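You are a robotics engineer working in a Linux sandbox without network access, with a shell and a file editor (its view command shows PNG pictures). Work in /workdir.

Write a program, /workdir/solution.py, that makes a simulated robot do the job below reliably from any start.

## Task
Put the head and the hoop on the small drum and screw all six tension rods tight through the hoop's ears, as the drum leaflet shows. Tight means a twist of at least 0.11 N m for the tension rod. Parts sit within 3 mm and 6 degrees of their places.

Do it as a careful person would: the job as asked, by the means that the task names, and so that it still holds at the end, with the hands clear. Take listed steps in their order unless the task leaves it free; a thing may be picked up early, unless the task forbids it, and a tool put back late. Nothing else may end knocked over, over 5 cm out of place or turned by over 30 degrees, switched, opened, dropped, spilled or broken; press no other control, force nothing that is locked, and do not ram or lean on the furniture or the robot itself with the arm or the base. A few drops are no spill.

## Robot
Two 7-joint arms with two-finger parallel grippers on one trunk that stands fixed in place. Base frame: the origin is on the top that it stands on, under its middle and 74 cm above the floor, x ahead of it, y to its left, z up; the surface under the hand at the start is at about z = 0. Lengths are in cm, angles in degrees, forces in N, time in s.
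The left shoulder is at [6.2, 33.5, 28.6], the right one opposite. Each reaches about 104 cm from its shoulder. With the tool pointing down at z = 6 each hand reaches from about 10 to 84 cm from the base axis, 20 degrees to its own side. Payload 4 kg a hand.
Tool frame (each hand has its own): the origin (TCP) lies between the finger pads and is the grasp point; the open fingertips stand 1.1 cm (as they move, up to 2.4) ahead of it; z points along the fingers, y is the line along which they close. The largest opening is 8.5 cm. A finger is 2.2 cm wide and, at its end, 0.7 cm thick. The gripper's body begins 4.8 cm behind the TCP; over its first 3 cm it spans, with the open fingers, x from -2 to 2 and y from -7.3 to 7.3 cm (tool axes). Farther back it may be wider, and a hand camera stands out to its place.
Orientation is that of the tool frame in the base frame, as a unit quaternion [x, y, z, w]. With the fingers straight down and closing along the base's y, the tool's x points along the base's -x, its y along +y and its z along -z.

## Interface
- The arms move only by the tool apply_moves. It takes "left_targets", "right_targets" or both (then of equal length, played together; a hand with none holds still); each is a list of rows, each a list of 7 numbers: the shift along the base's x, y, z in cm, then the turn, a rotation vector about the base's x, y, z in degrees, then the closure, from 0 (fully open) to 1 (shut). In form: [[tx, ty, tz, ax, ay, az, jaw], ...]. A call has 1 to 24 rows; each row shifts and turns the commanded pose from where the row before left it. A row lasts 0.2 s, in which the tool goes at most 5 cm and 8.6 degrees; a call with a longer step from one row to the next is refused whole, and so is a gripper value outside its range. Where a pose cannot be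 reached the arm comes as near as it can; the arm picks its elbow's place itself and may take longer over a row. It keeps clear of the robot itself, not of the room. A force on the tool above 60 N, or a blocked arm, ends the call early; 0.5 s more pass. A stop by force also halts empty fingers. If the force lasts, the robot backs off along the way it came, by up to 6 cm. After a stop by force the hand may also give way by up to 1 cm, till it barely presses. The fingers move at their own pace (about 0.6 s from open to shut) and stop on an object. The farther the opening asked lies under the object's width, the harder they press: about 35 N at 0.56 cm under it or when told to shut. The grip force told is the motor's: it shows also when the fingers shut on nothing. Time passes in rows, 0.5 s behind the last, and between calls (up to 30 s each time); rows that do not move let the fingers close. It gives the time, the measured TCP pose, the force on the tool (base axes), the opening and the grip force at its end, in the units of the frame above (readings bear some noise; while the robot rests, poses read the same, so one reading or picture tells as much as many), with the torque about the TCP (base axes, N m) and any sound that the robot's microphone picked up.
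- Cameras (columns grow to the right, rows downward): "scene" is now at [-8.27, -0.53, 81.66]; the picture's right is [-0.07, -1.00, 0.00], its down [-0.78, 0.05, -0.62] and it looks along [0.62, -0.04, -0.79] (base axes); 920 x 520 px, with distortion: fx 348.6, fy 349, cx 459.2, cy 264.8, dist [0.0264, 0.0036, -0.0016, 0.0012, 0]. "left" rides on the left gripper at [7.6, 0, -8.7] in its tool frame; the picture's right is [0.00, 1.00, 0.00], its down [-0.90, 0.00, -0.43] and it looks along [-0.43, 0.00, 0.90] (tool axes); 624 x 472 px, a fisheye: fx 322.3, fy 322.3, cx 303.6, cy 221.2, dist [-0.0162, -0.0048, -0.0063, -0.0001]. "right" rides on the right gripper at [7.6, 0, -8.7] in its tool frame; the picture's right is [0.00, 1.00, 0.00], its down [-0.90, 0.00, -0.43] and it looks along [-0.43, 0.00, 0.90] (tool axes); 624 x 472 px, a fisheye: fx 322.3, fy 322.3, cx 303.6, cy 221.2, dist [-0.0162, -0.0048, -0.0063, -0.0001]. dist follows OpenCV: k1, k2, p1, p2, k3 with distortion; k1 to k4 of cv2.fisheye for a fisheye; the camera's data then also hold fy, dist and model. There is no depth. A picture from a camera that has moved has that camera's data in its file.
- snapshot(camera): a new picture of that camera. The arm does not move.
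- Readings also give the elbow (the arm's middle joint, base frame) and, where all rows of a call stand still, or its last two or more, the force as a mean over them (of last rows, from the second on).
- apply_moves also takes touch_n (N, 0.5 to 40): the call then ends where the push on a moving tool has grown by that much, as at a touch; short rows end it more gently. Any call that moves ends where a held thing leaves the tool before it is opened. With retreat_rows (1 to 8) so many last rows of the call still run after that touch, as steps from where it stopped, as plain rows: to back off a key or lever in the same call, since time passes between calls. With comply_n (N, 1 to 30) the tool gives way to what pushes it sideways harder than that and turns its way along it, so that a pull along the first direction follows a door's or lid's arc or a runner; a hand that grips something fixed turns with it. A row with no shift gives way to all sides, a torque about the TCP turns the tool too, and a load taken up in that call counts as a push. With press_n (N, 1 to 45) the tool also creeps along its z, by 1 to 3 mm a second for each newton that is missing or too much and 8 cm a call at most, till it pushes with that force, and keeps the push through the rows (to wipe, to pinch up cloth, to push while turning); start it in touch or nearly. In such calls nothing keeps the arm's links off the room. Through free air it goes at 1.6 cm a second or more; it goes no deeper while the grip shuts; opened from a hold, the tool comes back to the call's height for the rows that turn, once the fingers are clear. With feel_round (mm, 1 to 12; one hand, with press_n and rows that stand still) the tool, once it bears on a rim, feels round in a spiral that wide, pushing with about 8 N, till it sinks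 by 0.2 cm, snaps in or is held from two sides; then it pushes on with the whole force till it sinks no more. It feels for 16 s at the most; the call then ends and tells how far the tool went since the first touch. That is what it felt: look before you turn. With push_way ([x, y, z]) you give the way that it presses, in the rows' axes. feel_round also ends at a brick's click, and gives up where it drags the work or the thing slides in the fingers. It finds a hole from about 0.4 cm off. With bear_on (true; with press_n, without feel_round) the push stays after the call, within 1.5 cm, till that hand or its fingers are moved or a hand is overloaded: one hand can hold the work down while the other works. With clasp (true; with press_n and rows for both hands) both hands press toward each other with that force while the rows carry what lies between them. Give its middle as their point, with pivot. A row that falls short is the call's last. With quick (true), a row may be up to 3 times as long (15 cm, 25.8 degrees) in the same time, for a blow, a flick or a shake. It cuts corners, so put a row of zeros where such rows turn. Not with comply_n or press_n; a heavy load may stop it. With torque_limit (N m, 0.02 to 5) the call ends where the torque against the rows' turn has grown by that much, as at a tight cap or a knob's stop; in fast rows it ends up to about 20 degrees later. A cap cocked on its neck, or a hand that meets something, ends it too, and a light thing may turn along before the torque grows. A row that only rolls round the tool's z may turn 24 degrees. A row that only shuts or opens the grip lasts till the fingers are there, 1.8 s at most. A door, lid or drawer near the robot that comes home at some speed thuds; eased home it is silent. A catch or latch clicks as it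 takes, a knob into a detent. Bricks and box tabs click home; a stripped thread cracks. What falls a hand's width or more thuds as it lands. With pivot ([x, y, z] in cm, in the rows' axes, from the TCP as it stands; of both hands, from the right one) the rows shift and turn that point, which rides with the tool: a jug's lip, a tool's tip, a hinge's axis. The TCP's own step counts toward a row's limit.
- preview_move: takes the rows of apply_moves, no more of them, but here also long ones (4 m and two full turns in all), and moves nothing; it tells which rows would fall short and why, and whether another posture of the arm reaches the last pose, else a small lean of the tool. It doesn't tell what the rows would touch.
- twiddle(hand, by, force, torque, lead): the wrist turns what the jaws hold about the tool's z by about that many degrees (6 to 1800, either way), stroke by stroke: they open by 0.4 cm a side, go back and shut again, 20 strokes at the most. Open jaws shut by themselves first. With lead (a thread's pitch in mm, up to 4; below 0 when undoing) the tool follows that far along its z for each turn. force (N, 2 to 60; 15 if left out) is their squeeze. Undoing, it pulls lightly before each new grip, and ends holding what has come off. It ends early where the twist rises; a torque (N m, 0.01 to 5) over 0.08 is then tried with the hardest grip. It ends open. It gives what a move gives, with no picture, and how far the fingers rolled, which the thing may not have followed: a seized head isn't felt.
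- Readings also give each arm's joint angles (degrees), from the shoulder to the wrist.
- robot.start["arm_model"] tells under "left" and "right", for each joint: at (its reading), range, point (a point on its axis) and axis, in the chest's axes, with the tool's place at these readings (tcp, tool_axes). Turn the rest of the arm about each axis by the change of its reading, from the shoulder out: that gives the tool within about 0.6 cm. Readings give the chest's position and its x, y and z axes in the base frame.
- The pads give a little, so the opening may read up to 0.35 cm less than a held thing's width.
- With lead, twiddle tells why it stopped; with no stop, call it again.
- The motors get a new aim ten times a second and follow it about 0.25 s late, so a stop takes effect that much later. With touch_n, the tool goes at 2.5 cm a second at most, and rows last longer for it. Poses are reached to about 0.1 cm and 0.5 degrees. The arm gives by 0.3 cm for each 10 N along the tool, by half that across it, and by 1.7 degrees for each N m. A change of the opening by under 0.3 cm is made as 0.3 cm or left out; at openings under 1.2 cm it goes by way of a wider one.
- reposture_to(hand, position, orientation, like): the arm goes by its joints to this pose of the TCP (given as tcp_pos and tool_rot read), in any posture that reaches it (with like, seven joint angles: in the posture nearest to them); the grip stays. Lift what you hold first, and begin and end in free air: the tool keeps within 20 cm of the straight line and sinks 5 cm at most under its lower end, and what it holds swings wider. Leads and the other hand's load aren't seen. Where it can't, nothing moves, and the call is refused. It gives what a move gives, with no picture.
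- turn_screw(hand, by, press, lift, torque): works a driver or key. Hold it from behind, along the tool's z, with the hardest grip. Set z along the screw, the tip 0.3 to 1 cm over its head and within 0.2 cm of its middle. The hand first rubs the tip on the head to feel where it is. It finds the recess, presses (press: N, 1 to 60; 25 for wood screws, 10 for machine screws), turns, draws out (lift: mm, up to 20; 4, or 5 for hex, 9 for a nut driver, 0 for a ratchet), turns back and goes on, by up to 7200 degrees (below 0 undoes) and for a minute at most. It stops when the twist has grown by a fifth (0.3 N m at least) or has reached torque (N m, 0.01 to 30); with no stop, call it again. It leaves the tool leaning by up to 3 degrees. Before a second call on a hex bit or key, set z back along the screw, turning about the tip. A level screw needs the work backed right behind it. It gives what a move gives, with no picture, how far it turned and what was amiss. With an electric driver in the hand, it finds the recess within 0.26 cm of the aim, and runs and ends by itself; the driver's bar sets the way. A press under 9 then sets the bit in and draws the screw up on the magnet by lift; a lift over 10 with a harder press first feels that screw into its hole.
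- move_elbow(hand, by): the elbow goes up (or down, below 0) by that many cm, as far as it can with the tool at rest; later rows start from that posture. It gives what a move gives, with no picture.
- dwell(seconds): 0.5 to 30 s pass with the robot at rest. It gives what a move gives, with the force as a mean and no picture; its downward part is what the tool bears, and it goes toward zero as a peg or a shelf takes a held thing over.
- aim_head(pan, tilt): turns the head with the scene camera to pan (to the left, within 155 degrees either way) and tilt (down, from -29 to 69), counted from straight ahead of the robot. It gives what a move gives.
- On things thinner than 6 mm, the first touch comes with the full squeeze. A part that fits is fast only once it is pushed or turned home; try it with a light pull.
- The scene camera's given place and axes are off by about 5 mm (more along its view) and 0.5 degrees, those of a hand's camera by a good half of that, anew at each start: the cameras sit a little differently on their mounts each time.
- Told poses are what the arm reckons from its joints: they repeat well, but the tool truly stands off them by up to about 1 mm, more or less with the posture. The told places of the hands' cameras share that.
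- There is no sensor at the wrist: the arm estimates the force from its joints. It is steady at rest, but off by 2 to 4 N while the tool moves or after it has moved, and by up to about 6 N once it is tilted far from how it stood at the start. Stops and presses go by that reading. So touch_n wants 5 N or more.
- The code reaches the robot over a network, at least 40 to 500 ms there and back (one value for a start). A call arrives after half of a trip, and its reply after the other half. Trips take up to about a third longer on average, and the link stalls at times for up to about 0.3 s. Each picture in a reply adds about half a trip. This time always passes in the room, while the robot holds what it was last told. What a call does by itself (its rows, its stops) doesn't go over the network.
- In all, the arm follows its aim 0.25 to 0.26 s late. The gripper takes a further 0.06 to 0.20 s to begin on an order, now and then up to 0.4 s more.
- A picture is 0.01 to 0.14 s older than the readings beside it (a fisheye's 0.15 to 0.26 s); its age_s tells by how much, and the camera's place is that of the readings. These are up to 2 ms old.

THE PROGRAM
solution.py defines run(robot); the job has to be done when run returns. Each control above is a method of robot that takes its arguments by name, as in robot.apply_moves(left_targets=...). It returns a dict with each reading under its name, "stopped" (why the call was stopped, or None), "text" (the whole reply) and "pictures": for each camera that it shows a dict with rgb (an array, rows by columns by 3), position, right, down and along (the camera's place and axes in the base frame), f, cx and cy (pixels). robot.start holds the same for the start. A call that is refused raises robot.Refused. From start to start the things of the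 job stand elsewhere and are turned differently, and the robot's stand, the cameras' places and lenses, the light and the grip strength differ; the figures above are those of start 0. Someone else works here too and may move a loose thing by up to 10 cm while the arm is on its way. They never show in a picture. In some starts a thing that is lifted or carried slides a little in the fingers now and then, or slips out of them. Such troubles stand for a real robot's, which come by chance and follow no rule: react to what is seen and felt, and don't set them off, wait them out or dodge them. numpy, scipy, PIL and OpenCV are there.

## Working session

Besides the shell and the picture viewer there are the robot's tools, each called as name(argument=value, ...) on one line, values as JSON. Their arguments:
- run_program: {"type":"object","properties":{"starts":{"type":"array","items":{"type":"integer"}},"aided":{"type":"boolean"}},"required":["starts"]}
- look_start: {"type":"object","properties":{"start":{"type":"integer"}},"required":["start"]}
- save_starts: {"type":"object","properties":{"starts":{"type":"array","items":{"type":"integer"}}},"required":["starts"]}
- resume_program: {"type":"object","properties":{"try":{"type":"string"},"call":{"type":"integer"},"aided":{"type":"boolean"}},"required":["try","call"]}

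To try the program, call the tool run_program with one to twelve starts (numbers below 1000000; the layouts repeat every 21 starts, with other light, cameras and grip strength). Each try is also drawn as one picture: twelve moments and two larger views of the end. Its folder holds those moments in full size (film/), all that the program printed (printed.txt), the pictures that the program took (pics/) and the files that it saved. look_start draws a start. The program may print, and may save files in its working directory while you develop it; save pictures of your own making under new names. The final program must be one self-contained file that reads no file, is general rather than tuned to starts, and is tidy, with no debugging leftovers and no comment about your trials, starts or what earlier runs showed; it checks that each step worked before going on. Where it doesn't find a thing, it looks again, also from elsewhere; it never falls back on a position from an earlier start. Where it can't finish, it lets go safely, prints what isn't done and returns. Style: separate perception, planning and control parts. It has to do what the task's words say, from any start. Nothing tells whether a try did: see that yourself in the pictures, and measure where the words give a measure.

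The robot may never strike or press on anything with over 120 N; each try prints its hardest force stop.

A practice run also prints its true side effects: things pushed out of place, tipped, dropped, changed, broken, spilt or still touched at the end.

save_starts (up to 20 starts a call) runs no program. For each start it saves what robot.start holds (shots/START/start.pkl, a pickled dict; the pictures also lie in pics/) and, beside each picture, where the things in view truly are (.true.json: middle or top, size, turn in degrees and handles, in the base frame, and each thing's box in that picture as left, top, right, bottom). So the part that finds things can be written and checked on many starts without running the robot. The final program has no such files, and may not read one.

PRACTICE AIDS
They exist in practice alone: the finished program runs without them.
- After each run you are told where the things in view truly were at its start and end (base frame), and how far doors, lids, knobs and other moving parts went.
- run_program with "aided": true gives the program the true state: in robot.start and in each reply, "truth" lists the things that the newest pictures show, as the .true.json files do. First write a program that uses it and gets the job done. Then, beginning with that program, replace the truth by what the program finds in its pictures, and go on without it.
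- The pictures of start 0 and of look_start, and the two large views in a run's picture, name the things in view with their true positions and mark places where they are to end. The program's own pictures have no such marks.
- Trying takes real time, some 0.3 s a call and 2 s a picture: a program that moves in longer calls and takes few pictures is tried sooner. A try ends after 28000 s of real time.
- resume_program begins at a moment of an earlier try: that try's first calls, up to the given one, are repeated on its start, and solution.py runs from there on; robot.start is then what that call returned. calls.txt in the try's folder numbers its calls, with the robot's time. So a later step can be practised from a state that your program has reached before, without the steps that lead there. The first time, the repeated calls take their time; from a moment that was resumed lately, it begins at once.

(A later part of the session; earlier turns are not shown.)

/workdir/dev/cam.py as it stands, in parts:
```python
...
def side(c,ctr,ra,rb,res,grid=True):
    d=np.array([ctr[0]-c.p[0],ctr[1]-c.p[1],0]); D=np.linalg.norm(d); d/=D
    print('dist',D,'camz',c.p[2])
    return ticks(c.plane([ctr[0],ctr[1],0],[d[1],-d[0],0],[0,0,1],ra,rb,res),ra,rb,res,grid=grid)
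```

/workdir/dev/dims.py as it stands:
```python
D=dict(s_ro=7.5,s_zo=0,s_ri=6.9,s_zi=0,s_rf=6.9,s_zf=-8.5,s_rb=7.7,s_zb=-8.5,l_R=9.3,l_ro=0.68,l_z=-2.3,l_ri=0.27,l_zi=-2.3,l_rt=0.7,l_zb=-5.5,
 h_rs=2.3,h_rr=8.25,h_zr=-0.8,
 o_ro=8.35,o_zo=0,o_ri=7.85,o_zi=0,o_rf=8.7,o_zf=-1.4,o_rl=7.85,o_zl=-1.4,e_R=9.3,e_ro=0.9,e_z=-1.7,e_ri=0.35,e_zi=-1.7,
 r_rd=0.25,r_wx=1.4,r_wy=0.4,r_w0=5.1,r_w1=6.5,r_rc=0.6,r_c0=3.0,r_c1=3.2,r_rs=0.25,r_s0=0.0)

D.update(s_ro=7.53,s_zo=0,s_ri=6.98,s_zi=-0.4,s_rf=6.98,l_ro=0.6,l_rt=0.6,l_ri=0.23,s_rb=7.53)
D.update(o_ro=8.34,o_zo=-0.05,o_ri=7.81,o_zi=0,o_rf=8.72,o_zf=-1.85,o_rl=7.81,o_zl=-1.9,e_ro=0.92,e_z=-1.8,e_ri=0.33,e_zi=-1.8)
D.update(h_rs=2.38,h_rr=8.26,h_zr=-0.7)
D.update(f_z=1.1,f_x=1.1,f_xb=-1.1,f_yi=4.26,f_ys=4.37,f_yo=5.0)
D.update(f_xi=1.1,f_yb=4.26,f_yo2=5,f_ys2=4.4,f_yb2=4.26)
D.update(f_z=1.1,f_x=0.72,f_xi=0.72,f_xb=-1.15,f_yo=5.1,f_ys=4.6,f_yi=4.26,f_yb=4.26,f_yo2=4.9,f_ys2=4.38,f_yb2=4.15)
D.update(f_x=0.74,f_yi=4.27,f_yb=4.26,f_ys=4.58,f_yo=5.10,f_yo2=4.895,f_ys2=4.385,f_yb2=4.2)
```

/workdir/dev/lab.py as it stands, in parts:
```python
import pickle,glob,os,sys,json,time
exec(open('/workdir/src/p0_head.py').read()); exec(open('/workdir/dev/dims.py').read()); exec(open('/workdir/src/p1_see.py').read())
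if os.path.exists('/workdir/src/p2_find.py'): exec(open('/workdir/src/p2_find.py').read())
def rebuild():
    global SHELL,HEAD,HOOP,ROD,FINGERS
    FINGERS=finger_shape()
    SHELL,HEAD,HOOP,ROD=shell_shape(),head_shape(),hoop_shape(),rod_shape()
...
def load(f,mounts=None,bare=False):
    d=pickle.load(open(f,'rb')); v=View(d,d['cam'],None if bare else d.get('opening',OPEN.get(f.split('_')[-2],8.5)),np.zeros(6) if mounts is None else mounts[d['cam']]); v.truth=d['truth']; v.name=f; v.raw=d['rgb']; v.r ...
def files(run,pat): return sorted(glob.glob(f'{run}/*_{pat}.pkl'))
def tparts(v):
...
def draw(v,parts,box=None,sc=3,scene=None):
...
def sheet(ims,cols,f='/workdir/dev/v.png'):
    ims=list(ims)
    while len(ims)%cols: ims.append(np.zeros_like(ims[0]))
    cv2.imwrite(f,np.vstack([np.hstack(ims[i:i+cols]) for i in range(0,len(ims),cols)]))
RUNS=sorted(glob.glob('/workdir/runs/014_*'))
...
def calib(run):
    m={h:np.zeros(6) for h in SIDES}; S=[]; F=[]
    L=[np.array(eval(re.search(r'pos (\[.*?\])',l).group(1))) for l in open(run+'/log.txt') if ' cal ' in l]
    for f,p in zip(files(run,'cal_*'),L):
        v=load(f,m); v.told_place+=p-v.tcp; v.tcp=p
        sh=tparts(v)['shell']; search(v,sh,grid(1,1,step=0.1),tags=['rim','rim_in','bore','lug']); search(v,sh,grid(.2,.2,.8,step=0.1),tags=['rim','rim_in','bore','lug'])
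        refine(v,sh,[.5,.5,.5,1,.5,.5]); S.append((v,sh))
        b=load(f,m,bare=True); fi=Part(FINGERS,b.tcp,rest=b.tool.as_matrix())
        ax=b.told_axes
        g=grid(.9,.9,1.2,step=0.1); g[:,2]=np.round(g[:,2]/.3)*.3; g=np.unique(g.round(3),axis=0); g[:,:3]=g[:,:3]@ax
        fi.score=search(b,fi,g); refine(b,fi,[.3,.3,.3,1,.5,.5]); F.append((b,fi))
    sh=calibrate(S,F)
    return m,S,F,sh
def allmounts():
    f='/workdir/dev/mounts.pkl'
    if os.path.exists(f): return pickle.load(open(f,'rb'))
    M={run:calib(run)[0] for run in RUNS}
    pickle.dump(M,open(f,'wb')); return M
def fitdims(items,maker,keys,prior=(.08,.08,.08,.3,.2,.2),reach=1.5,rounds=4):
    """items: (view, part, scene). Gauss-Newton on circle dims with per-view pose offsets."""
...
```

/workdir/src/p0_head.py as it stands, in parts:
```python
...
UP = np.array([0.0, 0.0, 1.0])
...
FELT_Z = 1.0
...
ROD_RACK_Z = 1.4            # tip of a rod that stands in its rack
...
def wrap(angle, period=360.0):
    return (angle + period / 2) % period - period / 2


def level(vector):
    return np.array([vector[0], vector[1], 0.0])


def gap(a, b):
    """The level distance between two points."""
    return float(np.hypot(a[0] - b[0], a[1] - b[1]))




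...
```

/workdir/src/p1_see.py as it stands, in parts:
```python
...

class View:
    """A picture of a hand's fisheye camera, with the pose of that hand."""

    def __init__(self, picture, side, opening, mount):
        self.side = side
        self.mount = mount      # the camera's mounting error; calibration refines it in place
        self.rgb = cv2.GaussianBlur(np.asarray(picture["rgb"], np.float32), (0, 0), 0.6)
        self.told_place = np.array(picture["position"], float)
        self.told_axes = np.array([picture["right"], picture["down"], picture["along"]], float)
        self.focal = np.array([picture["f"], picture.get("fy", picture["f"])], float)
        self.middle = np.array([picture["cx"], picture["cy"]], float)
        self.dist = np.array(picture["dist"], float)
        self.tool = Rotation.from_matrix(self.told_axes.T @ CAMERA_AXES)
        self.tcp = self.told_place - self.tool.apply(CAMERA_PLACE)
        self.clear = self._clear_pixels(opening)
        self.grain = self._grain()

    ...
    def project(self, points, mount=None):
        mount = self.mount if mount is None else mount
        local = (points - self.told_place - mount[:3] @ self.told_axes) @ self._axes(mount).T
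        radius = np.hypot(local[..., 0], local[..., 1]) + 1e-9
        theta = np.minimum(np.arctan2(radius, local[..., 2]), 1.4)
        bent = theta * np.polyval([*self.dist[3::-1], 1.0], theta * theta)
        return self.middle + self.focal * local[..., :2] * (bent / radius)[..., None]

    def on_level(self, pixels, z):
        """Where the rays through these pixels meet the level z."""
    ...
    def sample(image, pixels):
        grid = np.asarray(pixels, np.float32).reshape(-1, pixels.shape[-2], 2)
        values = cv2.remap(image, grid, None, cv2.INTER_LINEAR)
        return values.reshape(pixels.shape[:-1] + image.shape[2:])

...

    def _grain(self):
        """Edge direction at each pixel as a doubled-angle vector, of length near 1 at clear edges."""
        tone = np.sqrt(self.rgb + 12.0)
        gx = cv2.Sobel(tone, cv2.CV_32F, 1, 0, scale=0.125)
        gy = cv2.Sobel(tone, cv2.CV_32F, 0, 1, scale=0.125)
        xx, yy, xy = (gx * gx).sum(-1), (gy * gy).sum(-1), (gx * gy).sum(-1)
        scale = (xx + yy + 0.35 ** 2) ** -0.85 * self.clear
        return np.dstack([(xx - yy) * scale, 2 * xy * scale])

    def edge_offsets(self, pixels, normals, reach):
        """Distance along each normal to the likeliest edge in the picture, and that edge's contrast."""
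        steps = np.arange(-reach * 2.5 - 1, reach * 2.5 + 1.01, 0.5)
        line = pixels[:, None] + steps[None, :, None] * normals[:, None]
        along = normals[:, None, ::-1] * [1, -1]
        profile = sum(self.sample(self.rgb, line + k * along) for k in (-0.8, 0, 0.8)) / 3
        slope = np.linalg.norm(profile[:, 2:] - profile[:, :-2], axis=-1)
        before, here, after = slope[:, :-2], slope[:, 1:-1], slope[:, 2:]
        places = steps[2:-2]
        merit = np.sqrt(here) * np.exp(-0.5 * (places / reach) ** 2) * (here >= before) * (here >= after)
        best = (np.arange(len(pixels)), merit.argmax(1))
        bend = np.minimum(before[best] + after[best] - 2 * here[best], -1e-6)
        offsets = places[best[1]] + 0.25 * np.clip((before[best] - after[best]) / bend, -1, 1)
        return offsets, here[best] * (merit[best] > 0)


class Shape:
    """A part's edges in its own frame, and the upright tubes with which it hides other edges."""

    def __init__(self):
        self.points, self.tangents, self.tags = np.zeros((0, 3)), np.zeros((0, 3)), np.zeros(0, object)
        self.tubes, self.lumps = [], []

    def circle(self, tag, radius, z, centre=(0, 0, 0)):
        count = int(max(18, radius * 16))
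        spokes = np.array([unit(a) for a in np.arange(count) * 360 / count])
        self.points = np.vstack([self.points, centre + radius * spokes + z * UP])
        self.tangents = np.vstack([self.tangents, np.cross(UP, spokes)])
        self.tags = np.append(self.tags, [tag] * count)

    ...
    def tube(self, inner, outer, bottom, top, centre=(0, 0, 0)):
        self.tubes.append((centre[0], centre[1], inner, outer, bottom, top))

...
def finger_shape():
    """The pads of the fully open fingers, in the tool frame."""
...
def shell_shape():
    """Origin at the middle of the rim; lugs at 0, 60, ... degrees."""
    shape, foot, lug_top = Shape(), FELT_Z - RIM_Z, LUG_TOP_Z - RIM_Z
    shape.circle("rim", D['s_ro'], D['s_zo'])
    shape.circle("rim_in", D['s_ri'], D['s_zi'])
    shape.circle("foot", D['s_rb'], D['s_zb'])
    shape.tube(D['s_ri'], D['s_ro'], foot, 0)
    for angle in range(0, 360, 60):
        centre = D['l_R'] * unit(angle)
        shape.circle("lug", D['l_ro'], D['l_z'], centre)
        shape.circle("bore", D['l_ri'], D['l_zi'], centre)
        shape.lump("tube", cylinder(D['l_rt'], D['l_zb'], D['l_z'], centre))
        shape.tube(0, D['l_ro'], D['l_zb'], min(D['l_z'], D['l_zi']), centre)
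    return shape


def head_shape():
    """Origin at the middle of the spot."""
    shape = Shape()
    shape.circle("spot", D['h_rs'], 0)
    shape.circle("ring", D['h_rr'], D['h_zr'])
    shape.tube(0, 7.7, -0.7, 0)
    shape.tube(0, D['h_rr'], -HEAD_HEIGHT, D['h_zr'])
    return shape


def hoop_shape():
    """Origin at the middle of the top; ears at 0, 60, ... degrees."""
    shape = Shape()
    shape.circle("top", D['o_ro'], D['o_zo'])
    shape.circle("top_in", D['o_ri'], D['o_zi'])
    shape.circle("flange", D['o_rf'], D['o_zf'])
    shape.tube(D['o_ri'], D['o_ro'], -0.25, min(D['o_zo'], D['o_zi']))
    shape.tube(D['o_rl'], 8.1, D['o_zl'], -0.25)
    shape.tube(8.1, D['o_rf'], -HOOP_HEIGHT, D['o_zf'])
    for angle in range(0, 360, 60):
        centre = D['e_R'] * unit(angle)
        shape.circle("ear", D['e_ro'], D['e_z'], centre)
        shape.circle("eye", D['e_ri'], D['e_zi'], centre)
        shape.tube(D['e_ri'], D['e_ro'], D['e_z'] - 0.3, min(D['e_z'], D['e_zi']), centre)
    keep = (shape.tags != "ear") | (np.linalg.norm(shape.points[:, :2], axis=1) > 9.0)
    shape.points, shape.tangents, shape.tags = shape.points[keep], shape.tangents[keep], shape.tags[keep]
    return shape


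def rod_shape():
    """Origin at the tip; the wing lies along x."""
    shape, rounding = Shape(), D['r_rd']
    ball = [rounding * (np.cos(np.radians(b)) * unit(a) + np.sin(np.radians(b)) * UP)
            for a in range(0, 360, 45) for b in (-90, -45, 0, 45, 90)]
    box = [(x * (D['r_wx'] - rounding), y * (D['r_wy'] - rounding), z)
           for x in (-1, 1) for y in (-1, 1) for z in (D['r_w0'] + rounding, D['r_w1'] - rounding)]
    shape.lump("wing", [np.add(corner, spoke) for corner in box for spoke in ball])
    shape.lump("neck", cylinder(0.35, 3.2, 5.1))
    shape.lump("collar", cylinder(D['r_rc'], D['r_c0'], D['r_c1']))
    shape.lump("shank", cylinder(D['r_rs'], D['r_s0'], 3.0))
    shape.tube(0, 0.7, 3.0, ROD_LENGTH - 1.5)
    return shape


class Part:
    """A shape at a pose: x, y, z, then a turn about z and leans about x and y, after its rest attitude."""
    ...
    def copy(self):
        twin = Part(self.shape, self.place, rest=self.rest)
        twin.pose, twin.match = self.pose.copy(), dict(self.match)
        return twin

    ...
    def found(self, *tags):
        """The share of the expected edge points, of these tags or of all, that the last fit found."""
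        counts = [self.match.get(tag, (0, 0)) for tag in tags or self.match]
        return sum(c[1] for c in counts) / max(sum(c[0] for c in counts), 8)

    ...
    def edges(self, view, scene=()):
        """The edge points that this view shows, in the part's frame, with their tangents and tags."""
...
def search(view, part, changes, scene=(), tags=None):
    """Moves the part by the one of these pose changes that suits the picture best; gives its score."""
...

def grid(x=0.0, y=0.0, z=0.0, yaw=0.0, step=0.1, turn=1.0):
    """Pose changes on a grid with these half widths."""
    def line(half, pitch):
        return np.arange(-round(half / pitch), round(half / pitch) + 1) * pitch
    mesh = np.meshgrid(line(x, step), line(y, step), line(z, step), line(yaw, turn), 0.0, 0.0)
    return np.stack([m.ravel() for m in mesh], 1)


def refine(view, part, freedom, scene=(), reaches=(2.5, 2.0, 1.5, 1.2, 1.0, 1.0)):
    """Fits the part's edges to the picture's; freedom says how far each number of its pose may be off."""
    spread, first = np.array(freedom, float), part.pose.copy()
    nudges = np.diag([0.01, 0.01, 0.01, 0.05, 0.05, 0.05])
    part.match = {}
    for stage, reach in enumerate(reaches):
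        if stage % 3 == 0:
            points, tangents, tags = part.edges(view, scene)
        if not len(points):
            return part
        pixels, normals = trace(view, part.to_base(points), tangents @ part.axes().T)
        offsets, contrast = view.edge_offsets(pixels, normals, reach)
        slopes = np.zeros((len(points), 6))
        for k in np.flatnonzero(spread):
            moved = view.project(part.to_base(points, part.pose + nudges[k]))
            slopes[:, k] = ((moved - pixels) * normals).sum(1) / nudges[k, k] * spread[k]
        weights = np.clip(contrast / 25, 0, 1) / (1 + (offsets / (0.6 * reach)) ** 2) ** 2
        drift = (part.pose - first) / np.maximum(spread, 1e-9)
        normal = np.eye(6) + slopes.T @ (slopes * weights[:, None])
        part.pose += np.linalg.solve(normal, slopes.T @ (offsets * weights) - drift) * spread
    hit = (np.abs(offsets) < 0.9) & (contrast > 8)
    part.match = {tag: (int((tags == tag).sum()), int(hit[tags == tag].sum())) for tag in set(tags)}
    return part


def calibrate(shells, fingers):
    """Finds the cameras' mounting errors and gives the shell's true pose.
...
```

View /workdir/dev/v.png

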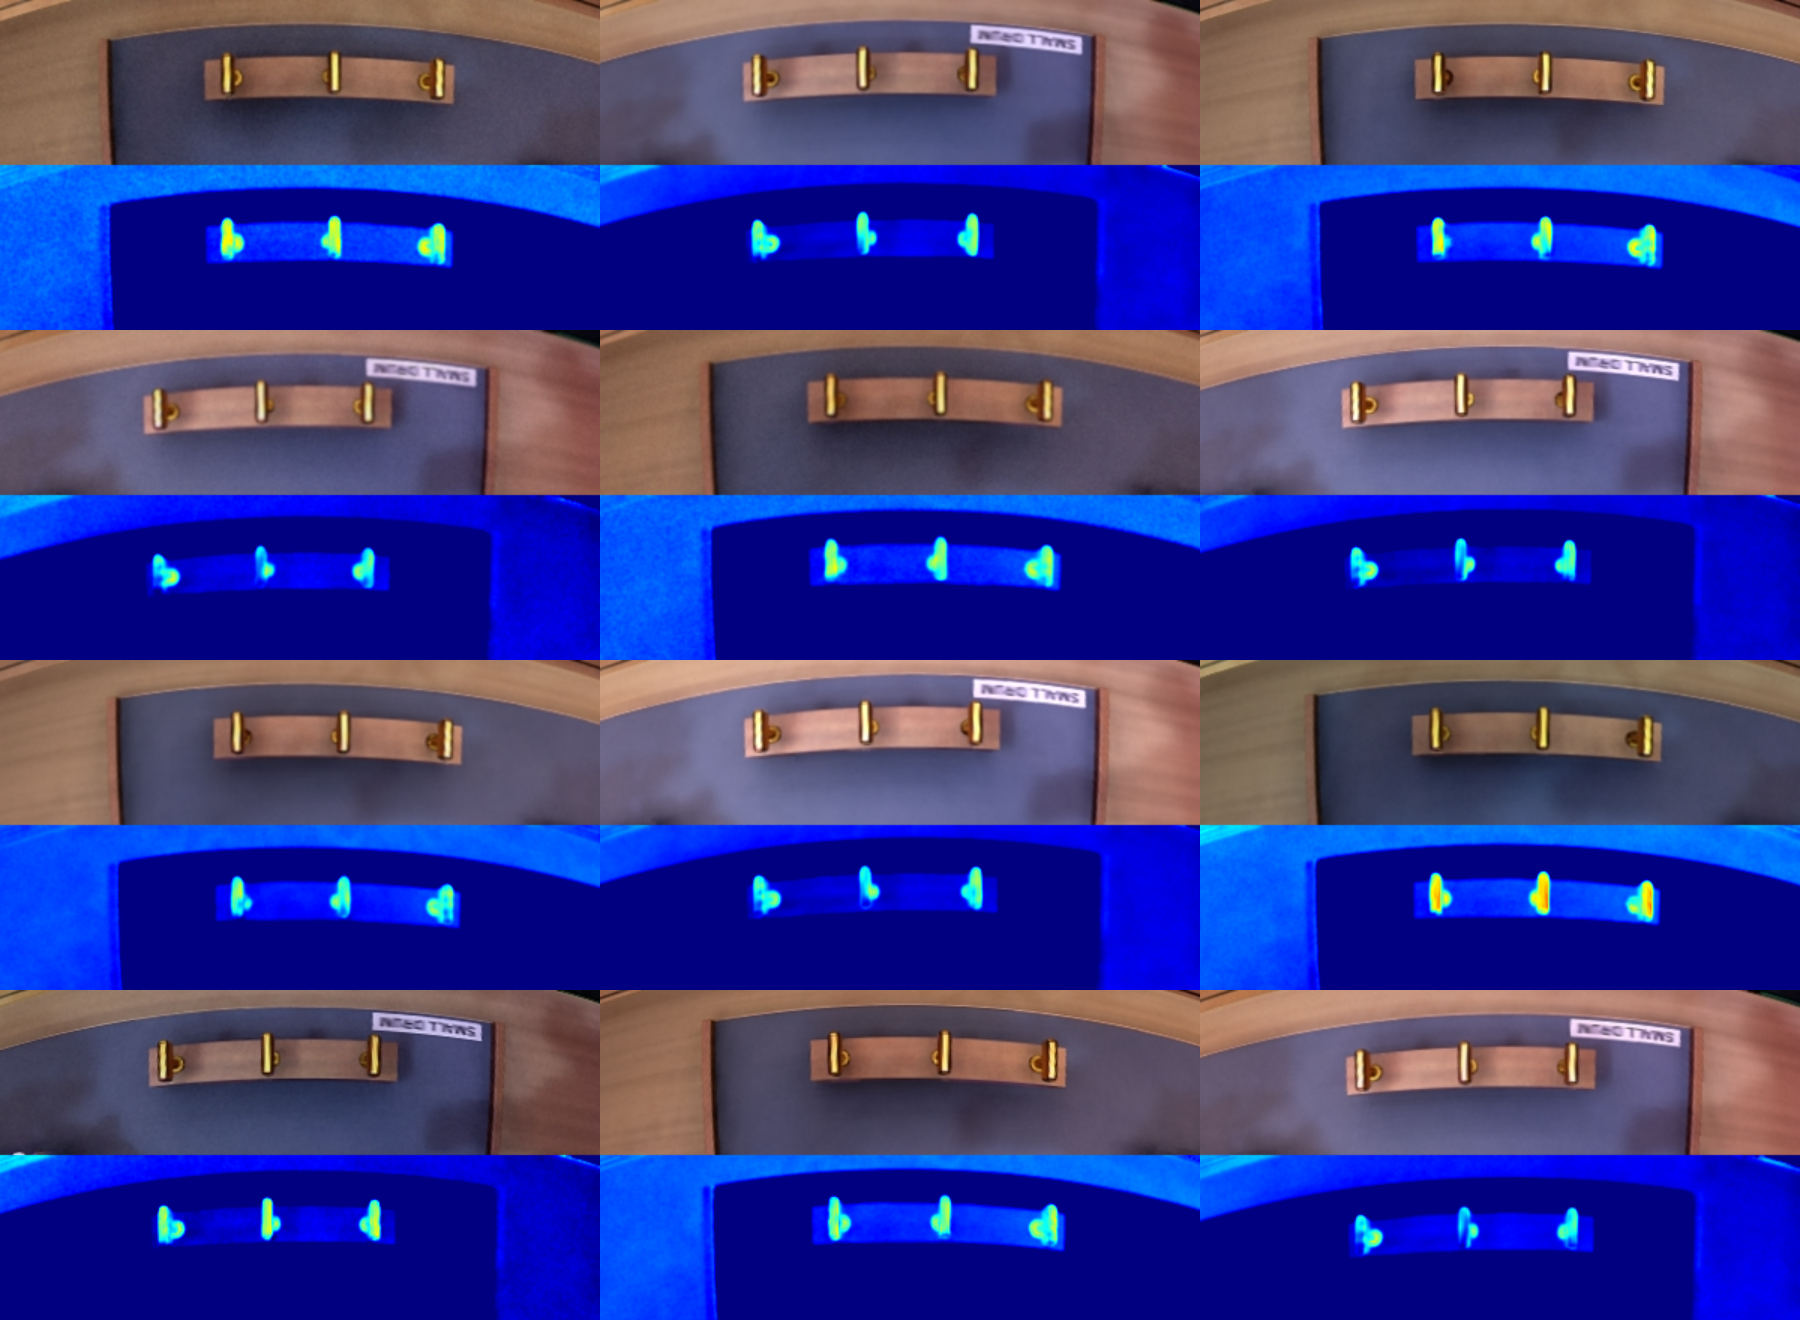

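```bash
cd /workdir; cat > dev/t9.py <<'E'
exec(open('/workdir/dev/lab.py').read())
M=allmounts(); items=[]
for run in RUNS:
    for f in files(run,'drumlook_*')+files(run,'park_*')+files(run,'rodlift_*')[:2]:
        v=load(f,M[run]); T=tparts(v)
        if 'shell' in T: items.append((v,T['shell'],[T[n] for n in ('hoop','head') if n in T]))
D.update(s_rb=7.9,s_zb=-8.2); rebuild()
fitdims(items,shell_shape,['s_rb','s_zb'],rounds=8,reach=2.5)
ims=[]
for run in RUNS[1:5]:
    for f in files(run,'drumlook_*')[1:4]:
        v=load(f,M[run]); T=tparts(v); c=v.project(T['shell'].place)[0]; x0=300 if c>304 else 108
        ims.append(draw(v,[T['shell']],(x0,170,x0+200,300),3,scene=[T[n] for n in ('hoop','head','shell') if n in T]))
sheet(ims,3)
E
python3 dev/t9.py
```

```text
{'s_rb': 7.87, 's_zb': -8.318}
{'s_rb': 7.871, 's_zb': -8.321}
  tube 26 found 0.54 mad 0.65 contrast 27.0
  lug 4879 found 0.68 mad 0.46 contrast 34.0
  foot 5054 found 0.58 mad 0.46 contrast 18.0
  bore 5126 found 0.76 mad 0.31 contrast 42.0
  rim 2898 found 1.0 mad 0.14 contrast 60.0
  rim_in 1553 found 1.0 mad 0.11 contrast 67.0
 pose offsets mean [ 0.02  0.02 -0.01  0.02 -0.   -0.  ] std [0.07 0.05 0.04 0.11 0.04 0.04]
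```

View /workdir/dev/v.png

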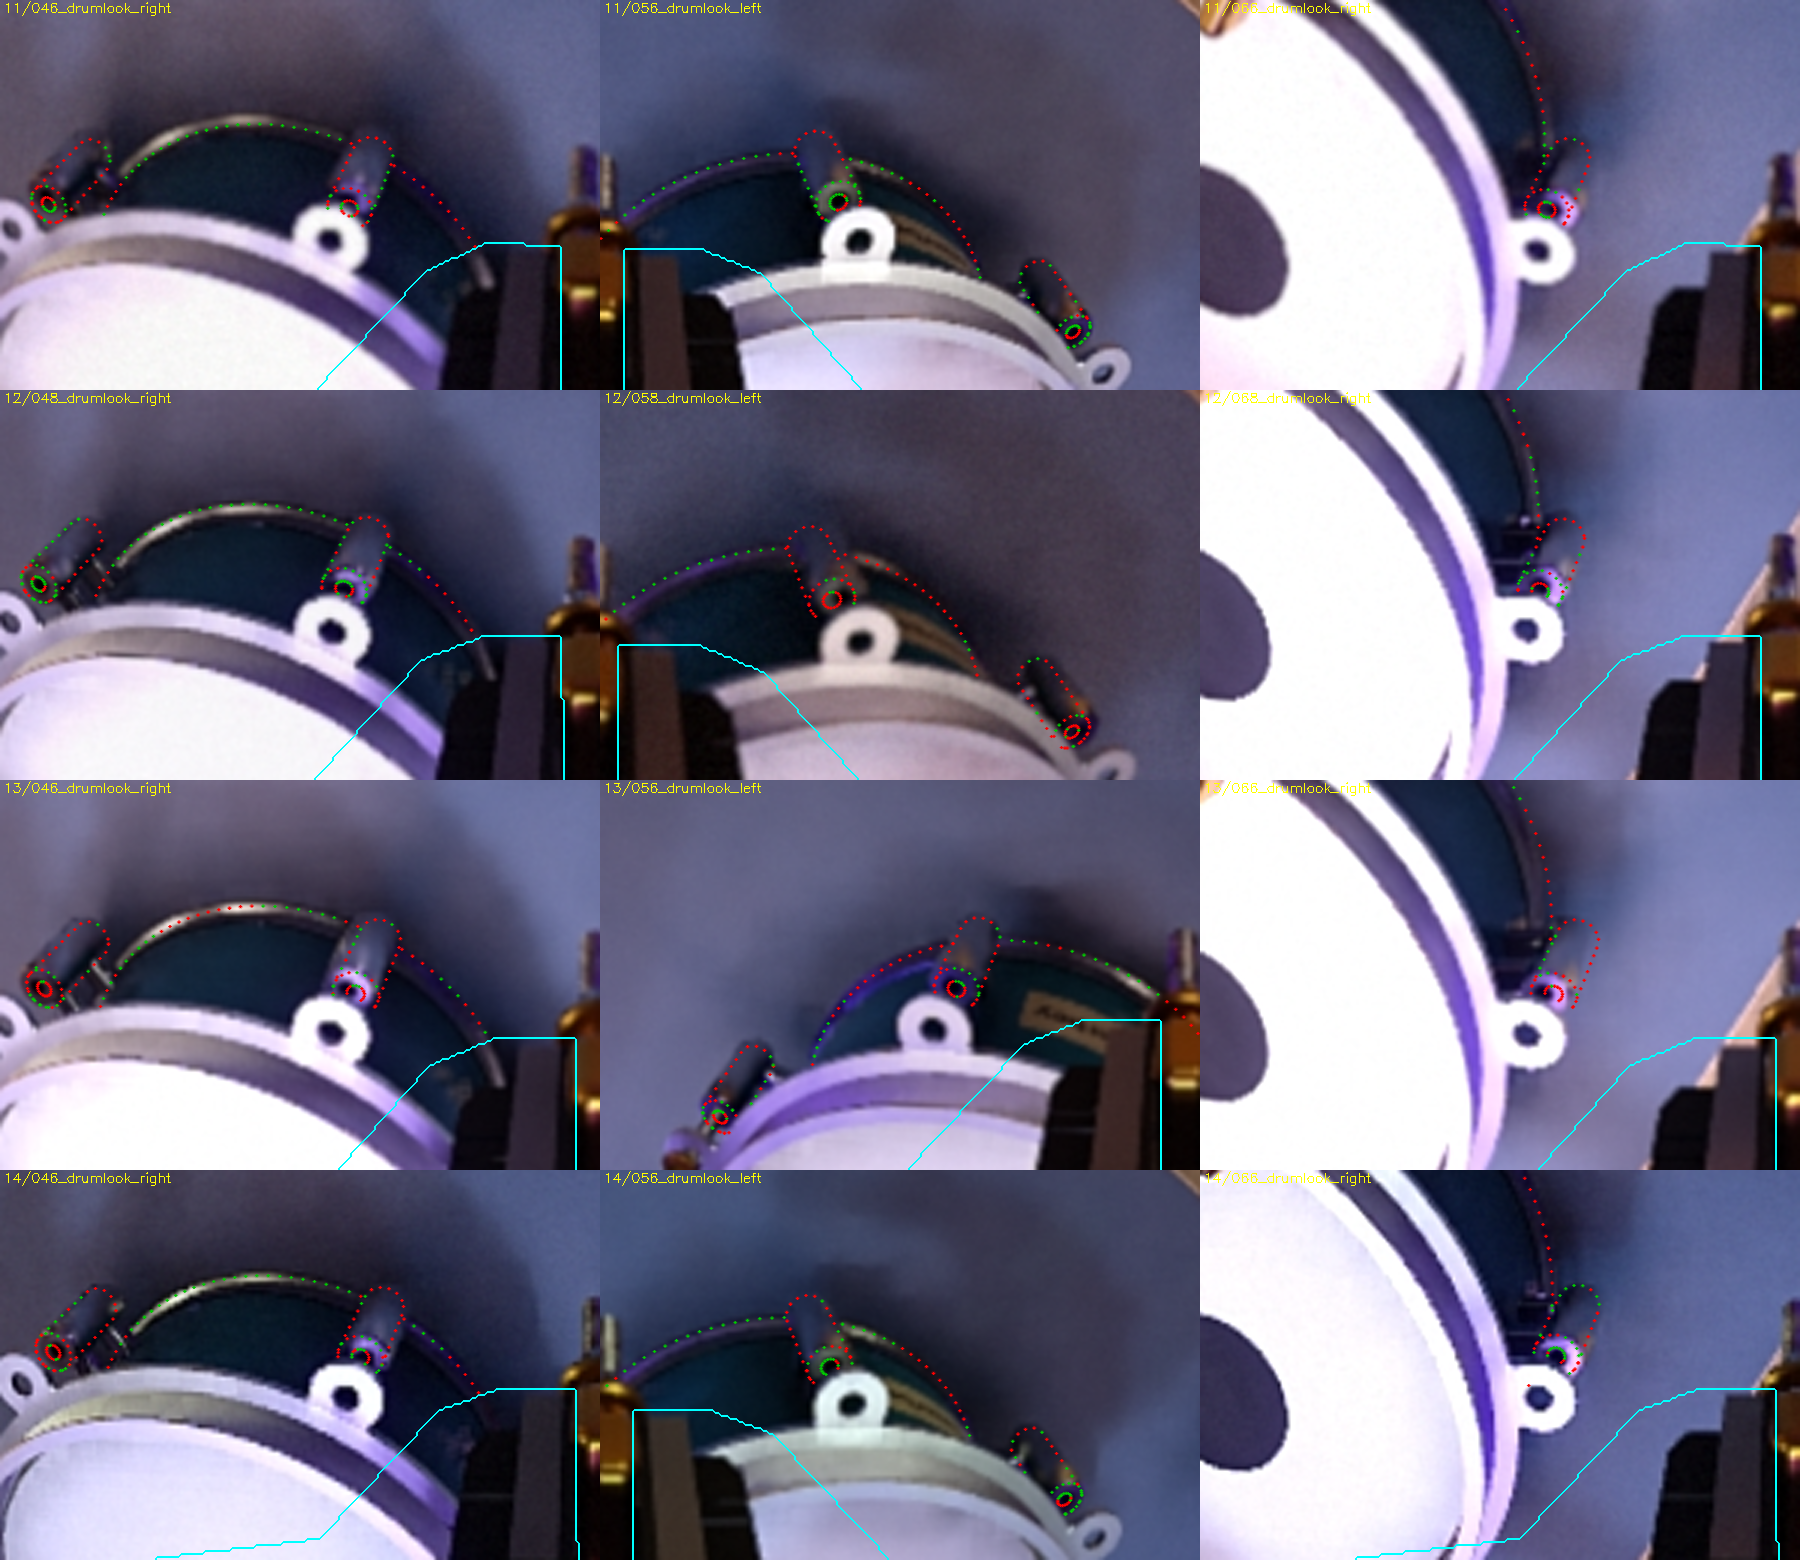

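```bash
cd /workdir; python3 - <<'E'
s=open('src/p1_see.py').read()
s=s.replace('''    shape.circle("foot", D['s_rb'], D['s_zb'])\n''','')
i=s.index('    def _grain(self):'); j=s.index('    def edge_offsets')
s=s[:i]+s[j:]
s=s.replace("self.grain = self._grain()","self.grain = grain_of(self.rgb, self.clear)")
s=s.replace('''class View:''','''def grain_of(rgb, clear):
    """Edge direction at each pixel as a doubled-angle vector, of length near 1 at clear edges."""
    tone = np.sqrt(rgb + 12.0)
    gx = cv2.Sobel(tone, cv2.CV_32F, 1, 0, scale=0.125)
    gy = cv2.Sobel(tone, cv2.CV_32F, 0, 1, scale=0.125)
    xx, yy, xy = (gx * gx).sum(-1), (gy * gy).sum(-1), (gx * gy).sum(-1)
    scale = (xx + yy + 0.35 ** 2) ** -0.85 * clear
    return np.dstack([(xx - yy) * scale, 2 * xy * scale])


class View:''')
i=s.index('def grid('); j=s.index('def refine(')
s=s[:i]+'''def grid(half_widths, steps):
    """Pose changes on a grid."""
    lines = [np.arange(-np.ceil(half / step), np.ceil(half / step) + 1) * step
             for half, step in zip(half_widths, steps)]
    return np.stack([m.ravel() for m in np.meshgrid(*lines)], 1)


'''+s[j:]
open('src/p1_see.py','w').write(s)
E
cat > src/p2_find.py <<'E'


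def follow(view, guess, freedom, scene=()):
    """The part as this view shows it, looked for near the guess."""
    part, spread = guess.copy(), np.array(freedom, float)
    scene = [other for other in scene if other is not guess]
    sight = part.place - view.place
    pitch = np.linalg.norm(sight) / view.focal[0] * 1.5
    steps = np.array([pitch, pitch, 0.2, 6.0 if part.shape is ROD else 0.8, 1.5, 1.5])
    for reach in (spread, np.minimum(spread, 2 * steps)):
        for chosen in ([1, 1, 0, 0, 0, 0], [0, 0, 1, 0, 1, 1], [0, 0, 0, 1, 0, 0]):
            changes = grid(reach * chosen + np.minimum(reach, steps) * [1, 1, 0, 0, 0, 0] * (1 - chosen[0]), steps)
            changes[:, :2] += changes[:, 2:3] * sight[:2] / sight[2] * (spread[0] >= spread[2] / 2)
            if (reach * chosen).any():
                search(view, part, changes, scene)
    return refine(view, part, spread, scene, guess.pose)


def is_there(part):
    """Whether the last fit found the edges that tell this part from any other."""
    return all(part.found(*tags) >= share for tags, share in part.shape.proof)


def ring_places(view, radius, z, count=4):
    """The likeliest middles of a circle of this radius on the level z."""
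    pitch, ticks = 0.2, np.arange(-240, 241)
    points = np.dstack([*np.meshgrid(ticks * pitch, ticks * pitch), np.full((481, 481), z)]) + level(view.place)
    pixels = view.project(points)
    grain = grain_of(view.sample(view.rgb, pixels), cv2.erode(view.sample(view.clear, pixels), np.ones((3, 3))))
    near = ticks[np.abs(ticks) * pitch < radius + 1]
    x, y = np.meshgrid(near * pitch, near * pitch)
    band, angle = np.exp(-0.5 * ((np.hypot(x, y) - radius) / 0.25) ** 2), 2 * np.arctan2(y, x)
    votes = sum(cv2.filter2D(grain[..., k], -1, band * wave(angle)) for k, wave in enumerate((np.cos, np.sin)))
    peaks = np.argwhere(votes == cv2.dilate(votes, np.ones((15, 15))))
    return [points[tuple(peak)] for peak in sorted(peaks, key=lambda peak: -votes[tuple(peak)])[:count]]


def find_ring(view, shape, heights):
    """Looks all over the picture for a shell, head or hoop whose top is at one of these heights."""
    for z in heights:
        for place in ring_places(view, shape.radius, z):
            part = follow(view, Part(shape, place), [0.6, 0.6, 1.2, 30 * (shape is not HEAD), 0, 0])
            if is_there(part):
                return part
    return None


def brass_spots(view):
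    """The pixel at the middle of each small patch of brass."""
    red, green, blue = view.rgb.transpose(2, 0, 1)
    brass = np.clip((green - blue) / (red + 30), 0, None)
    brass = cv2.morphologyEx(brass, cv2.MORPH_TOPHAT, np.ones((25, 25))) * view.clear
    patches = cv2.morphologyEx((brass > 0.17).astype(np.uint8), cv2.MORPH_CLOSE, np.ones((3, 3)))
    _, _, sizes, middles = cv2.connectedComponentsWithStats(patches)
    return [middle for middle, size in zip(middles[1:], sizes[1:]) if size[4] >= 25 and max(size[2:4]) < 90]


def find_racked_rods(view):
    """The rods that stand in their racks."""
    rods = []
    for spot in brass_spots(view):
        place = level(view.on_level(spot, ROD_RACK_Z + 5.2)) + ROD_RACK_Z * UP
        if gap(place, view.place) < 22:
            trials = [follow(view, Part(ROD, place, yaw), [0.7, 0.7, 0, 24, 0, 0], [RACK]) for yaw in (-60, 0, 60)]
            rod = max(trials, key=Part.found)
            if is_there(rod) and all(gap(rod.place, other.place) > 2 for other in rods):
                rods.append(rod)
    return rods


SHELL, HEAD, HOOP, ROD, FINGERS = shell_shape(), head_shape(), hoop_shape(), rod_shape(), finger_shape()
RACK = Part(Shape(), (0, 0, 0))
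RACK.shape.tube(0, 200, 0, ROD_RACK_Z + 2.9)
E
python3 - <<'E'
s=open('/workdir/src/p1_see.py').read()
s=s.replace("def refine(view, part, freedom, scene=(), reaches=(2.5, 2.0, 1.5, 1.2, 1.0, 1.0)):","def refine(view, part, freedom, scene=(), first=None, reaches=(2.5, 2.0, 1.5, 1.2, 1.0, 1.0)):")
s=s.replace("spread, first = np.array(freedom, float), part.pose.copy()","spread, first = np.array(freedom, float), part.pose.copy() if first is None else first")
s=s.replace('''    def __init__(self):
        self.points, self.tangents''','''    def __init__(self, radius=0.0, proof=()):
        self.radius = radius    # of the circle at the part's top
        self.proof = proof      # pairs of tags and the share of their edge points that a fit must find
        self.points, self.tangents''')
s=s.replace("shape, foot, lug_top = Shape(), FELT_Z","shape, foot, lug_top = Shape(7.25, [(('rim', 'rim_in'), 0.7), (('lug', 'bore'), 0.5)]), FELT_Z")
s=s.replace('''    """Origin at the middle of the spot."""
    shape = Shape()''','''    """Origin at the middle of the spot."""
    shape = Shape(2.38, [(("spot",), 0.7), (("ring",), 0.5)])''')
s=s.replace('''ears at 0, 60, ... degrees."""
    shape = Shape()''','''ears at 0, 60, ... degrees."""
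    shape = Shape(8.05, [(("top", "top_in"), 0.6), (("ear", "eye"), 0.6)])''')
s=s.replace("shape, rounding = Shape(), D['r_rd']","shape, rounding = Shape(proof=[(('wing', 'collar'), 0.5)]), D['r_rd']")
open('/workdir/src/p1_see.py','w').write(s)
s=open('/workdir/dev/lab.py').read()
i=s.index('        sh=tparts(v)'); j=s.index('    sh=calibrate(S,F)')
s=s[:i]+'''        sh=follow(v,tparts(v)['shell'],[1,1,1.2,2,.5,.5]); S.append((v,sh))
        b=load(f,m,bare=True); fi=follow(b,Part(FINGERS,b.tcp,rest=b.tool.as_matrix()),[.9,.9,1.2,1,.5,.5]); F.append((b,fi))
'''+s[j:]
open('/workdir/dev/lab.py','w').write(s)
E
cat > dev/t1.py <<'E'
exec(open('/workdir/dev/lab.py').read())
M=allmounts()
for run in RUNS:
    t=time.time()
    m,S,F,sh=calib(run); tr=tparts(S[0][0])['shell']
    print(run[-7:],round(time.time()-t,1),m['left']-M[run]['left'],m['right']-M[run]['right'],(sh.pose-tr.pose)[[0,1,3]],round(min(f.found() for v,f in S),2),round(min(f.found() for v,f in F),2))
    for f in files(run,'park_*'):
        v=load(f); T=tparts(v); out=[]; t=time.time()
        for n,shape,z in (('shell',SHELL,9.5),('head',HEAD,5.2),('hoop',HOOP,3.1)):
            p=find_ring(v,shape,[z])
            out.append(f'{n} '+('-' if p is None else f'{wrap((p.pose-T[n].pose)[:4],60) if n in T else "FALSE"} {p.found():.2f}'))
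        rods=find_racked_rods(v)
        out.append('rods '+' '.join(f'{min(gap(r.place,q.place) for q in T["rods"]):.2f}/{r.yaw:.0f}/{r.found():.2f}' for r in rods))
        print('   ',v.side[0],*out,round(time.time()-t,1))
E
python3 dev/t1.py
```

```text
start10 2.8 [ 0. -0.  0.  0.  0. -0.] [ 0.13 -0.02 -0.29  0.23  0.24  0.07] [ 0.06 -0.03  0.37] 0.92 0.56
    l shell [-0.31  0.49 -0.32  0.02] 0.88 head - hoop [-0.28  0.58 -0.17  0.05] 0.94 rods 0.72/0/0.90 0.74/0/0.79 0.60/0/0.80 1.1
    r shell [ 0.19  0.14  0.46 -0.07] 0.89 head [0.19 0.15 0.41 0.  ] 0.86 hoop - rods 0.34/0/0.85 0.25/-0/0.84 0.29/-7/0.67 1.3
start11 2.8 [ 0.01 -0.    0.    0.    0.02 -0.01] [ 0.03 -0.01  0.02  0.01  0.08 -0.12] [-0.01  0.03  0.03] 0.91 0.87
    l shell [-0.15  0.32 -0.02  0.08] 0.89 head - hoop [-0.22  0.26 -0.17  0.03] 0.92 rods 0.33/-0/0.86 0.36/1/0.85 0.38/1/0.92 1.0
    r shell [ 0.01  0.   -0.29 -0.29] 0.88 head [-0.09  0.07 -0.44  0.  ] 0.92 hoop - rods 0.07/0/0.87 0.11/0/0.84 0.08/0/0.73 1.3
start12 3.0 [ 0.02 -0.07 -0.56  0.49  0.04 -0.02] [ 0.    0.   -0.    0.    0.01 -0.  ] [0.05 0.02 0.18] 0.92 0.52
    l shell [0.54 0.26 0.57 0.15] 0.86 head - hoop [0.46 0.23 0.48 0.22] 0.90 rods 0.58/-0/0.81 0.64/0/0.85 0.56/0/0.79 1.2
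    r shell [0.12 0.19 0.31 0.07] 0.90 head [0.13 0.23 0.12 0.  ] 0.86 hoop - rods 0.30/0/0.93 0.21/-0/0.86 0.34/0/0.85 1.4
start13 2.7 [-0.   -0.    0.    0.   -0.01  0.01] [-0.01 -0.06 -0.58  0.47 -0.02  0.  ] [0.07 0.06 0.14] 0.92 0.59
    l shell [-0.11  0.25 -0.27 -0.01] 0.88 head - hoop [-0.11  0.29 -0.22  0.01] 0.90 rods 0.25/-1/0.83 0.27/0/0.78 0.41/8/0.69 1.1
    r shell [ 0.43 -0.1   0.67 -0.08] 0.88 head [ 0.46 -0.09  0.65  0.  ] 0.88 hoop - rods 0.53/-0/0.93 0.58/-0/0.83 0.55/0/0.83 1.1
start14 2.6 [ 0.  0. -0. -0.  0. -0.] [ 0.   -0.    0.    0.    0.01 -0.01] [ 0.01 -0.    0.05] 0.92 0.92
    l shell [-0.01  0.07 -0.28  0.06] 0.87 head - hoop [ 0.02  0.15 -0.09  0.02] 0.94 rods 0.11/0/0.83 0.09/0/0.79 0.12/-0/0.79 1.0
    r shell [ 0.34  0.01 -0.11  0.03] 0.92 head [ 0.33  0.03 -0.27  0.  ] 0.82 hoop - rods 0.34/-0/0.86 0.33/0/0.85 0.37/-0/0.78 1.2
start15 2.7 [-0.1   0.31 -0.55 -0.26 -0.29  0.39] [-0.03 -0.   -0.    0.   -0.12  0.09] [0.   0.02 0.25] 0.94 0.67
    l shell [0.47 0.09 0.64 0.1 ] 0.90 head - hoop [0.46 0.14 0.7  0.05] 0.93 rods 0.52/0/0.98 0.61/-0/0.87 0.58/-0/0.94 1.0
    r shell [-0.18  0.21  0.05 -0.21] 0.91 head [-0.26  0.27 -0.11  0.  ] 0.88 hoop - rods 0.30/0/0.86 0.53/8/0.72 0.31/-0/0.89 1.2
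start17 2.7 [-0.13  0.11 -0.17 -0.09 -0.36  0.55] [ 0.26 -0.07 -0.56  0.48  0.45  0.1 ] [-0.01  0.02  0.17] 0.9 0.62
    l shell [ 0.49 -0.22  0.3  -0.  ] 0.85 head - hoop [ 0.5  -0.21  0.32  0.  ] 0.91 rods 0.58/0/0.83 0.62/0/0.89 0.69/0/0.80 1.3
    r shell [ 0.4   0.37  0.51 -0.47] 0.90 head [0.19 0.38 0.44 0.  ] 0.84 hoop - rods 0.39/-0/0.93 0.24/-1/0.93 0.56/-0/0.93 1.2
_start3 2.6 [-0.01 -0.   -0.    0.01 -0.02  0.01] [ 0.11 -0.25 -0.57  0.87  0.19  0.12] [-0.02  0.09  0.11] 0.93 0.47
    l shell [ 0.09  0.03 -0.21  0.2 ] 0.87 head - hoop [-0.01  0.04 -0.17  0.21] 0.91 rods 1.04/-2/0.67 0.07/-0/0.90 0.10/1/0.85 1.1
    r shell [0.42 0.02 0.63 0.2 ] 0.87 head [0.52 0.01 0.61 0.  ] 0.89 hoop - rods 0.58/-0/0.91 0.53/8/0.72 0.66/1/0.85 1.2
_start5 2.5 [ 0.05  0.02 -0.03 -0.01  0.14 -0.2 ] [ 0.02 -0.   -0.   -0.    0.06 -0.05] [ 0.05  0.04 -0.13] 0.92 0.91
    l shell [-0.    0.16 -0.02  0.08] 0.89 head - hoop [-0.02  0.2   0.08  0.03] 0.90 rods 0.16/0/0.83 0.21/-0/0.88 0.12/1/0.91 1.0
    r shell [-0.1  -0.37  0.01  0.03] 0.90 head [-0.03 -0.43  0.14  0.  ] 0.88 hoop - rods 0.38/0/0.93 0.46/1/0.89 0.34/-0/0.84 1.2
_start7 2.5 [ 0.04 -0.    0.    0.    0.15 -0.12] [ 0.26  0.04  0.27 -0.24  0.61 -0.44] [ 0.02 -0.01 -0.48] 0.9 0.63
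    l shell [ 0.15  0.28 -0.18 -0.31] 0.85 head - hoop [ 0.28  0.29 -0.2  -0.22] 0.88 rods 0.32/-0/0.81 0.25/1/0.67 0.28/1/0.70 1.1
    r shell [-0.09 -0.33 -0.6  -0.11] 0.87 head [-0.04 -0.3  -0.51  0.  ] 0.89 hoop - rods 0.52/-1/0.88 0.34/-0/0.79 0.41/1/0.77 1.3
_start8 2.8 [-0.01 -0.    0.    0.   -0.03  0.02] [-0.03  0.05 -0.1  -0.05 -0.09  0.13] [0.   0.04 0.07] 0.91 0.87
    l shell [ 0.16  0.06  0.01 -0.45] 0.87 head - hoop [ 0.3   0.   -0.19 -0.41] 0.90 rods 0.32/-0/0.69 0.29/-1/0.84 0.24/7/0.65 1.1
    r shell [-0.24  0.24  0.2  -0.11] 0.92 head [-0.19  0.21  0.28  0.  ] 0.89 hoop - rods 0.32/0/0.86 0.24/0/0.91 0.36/0/0.91 1.2
_start9 2.7 [ 0.01 -0.    0.    0.01  0.04 -0.03] [ 0.02  0.37 -0.64 -0.31  0.07 -0.02] [ 0.02 -0.02 -0.1 ] 0.93 0.66
    l shell [ 0.06  0.3  -0.35 -0.22] 0.91 head - hoop [ 0.18  0.33 -0.32 -0.33] 0.91 rods 0.26/2/0.83 0.39/-9/0.79 0.32/-1/0.83 1.1
    r shell [ 0.62  0.18  0.78 -0.03] 0.90 head [0.62 0.19 0.67 0.  ] 0.89 hoop - rods 0.76/1/0.98 0.71/-0/0.89 0.85/0/0.91 1.4
```

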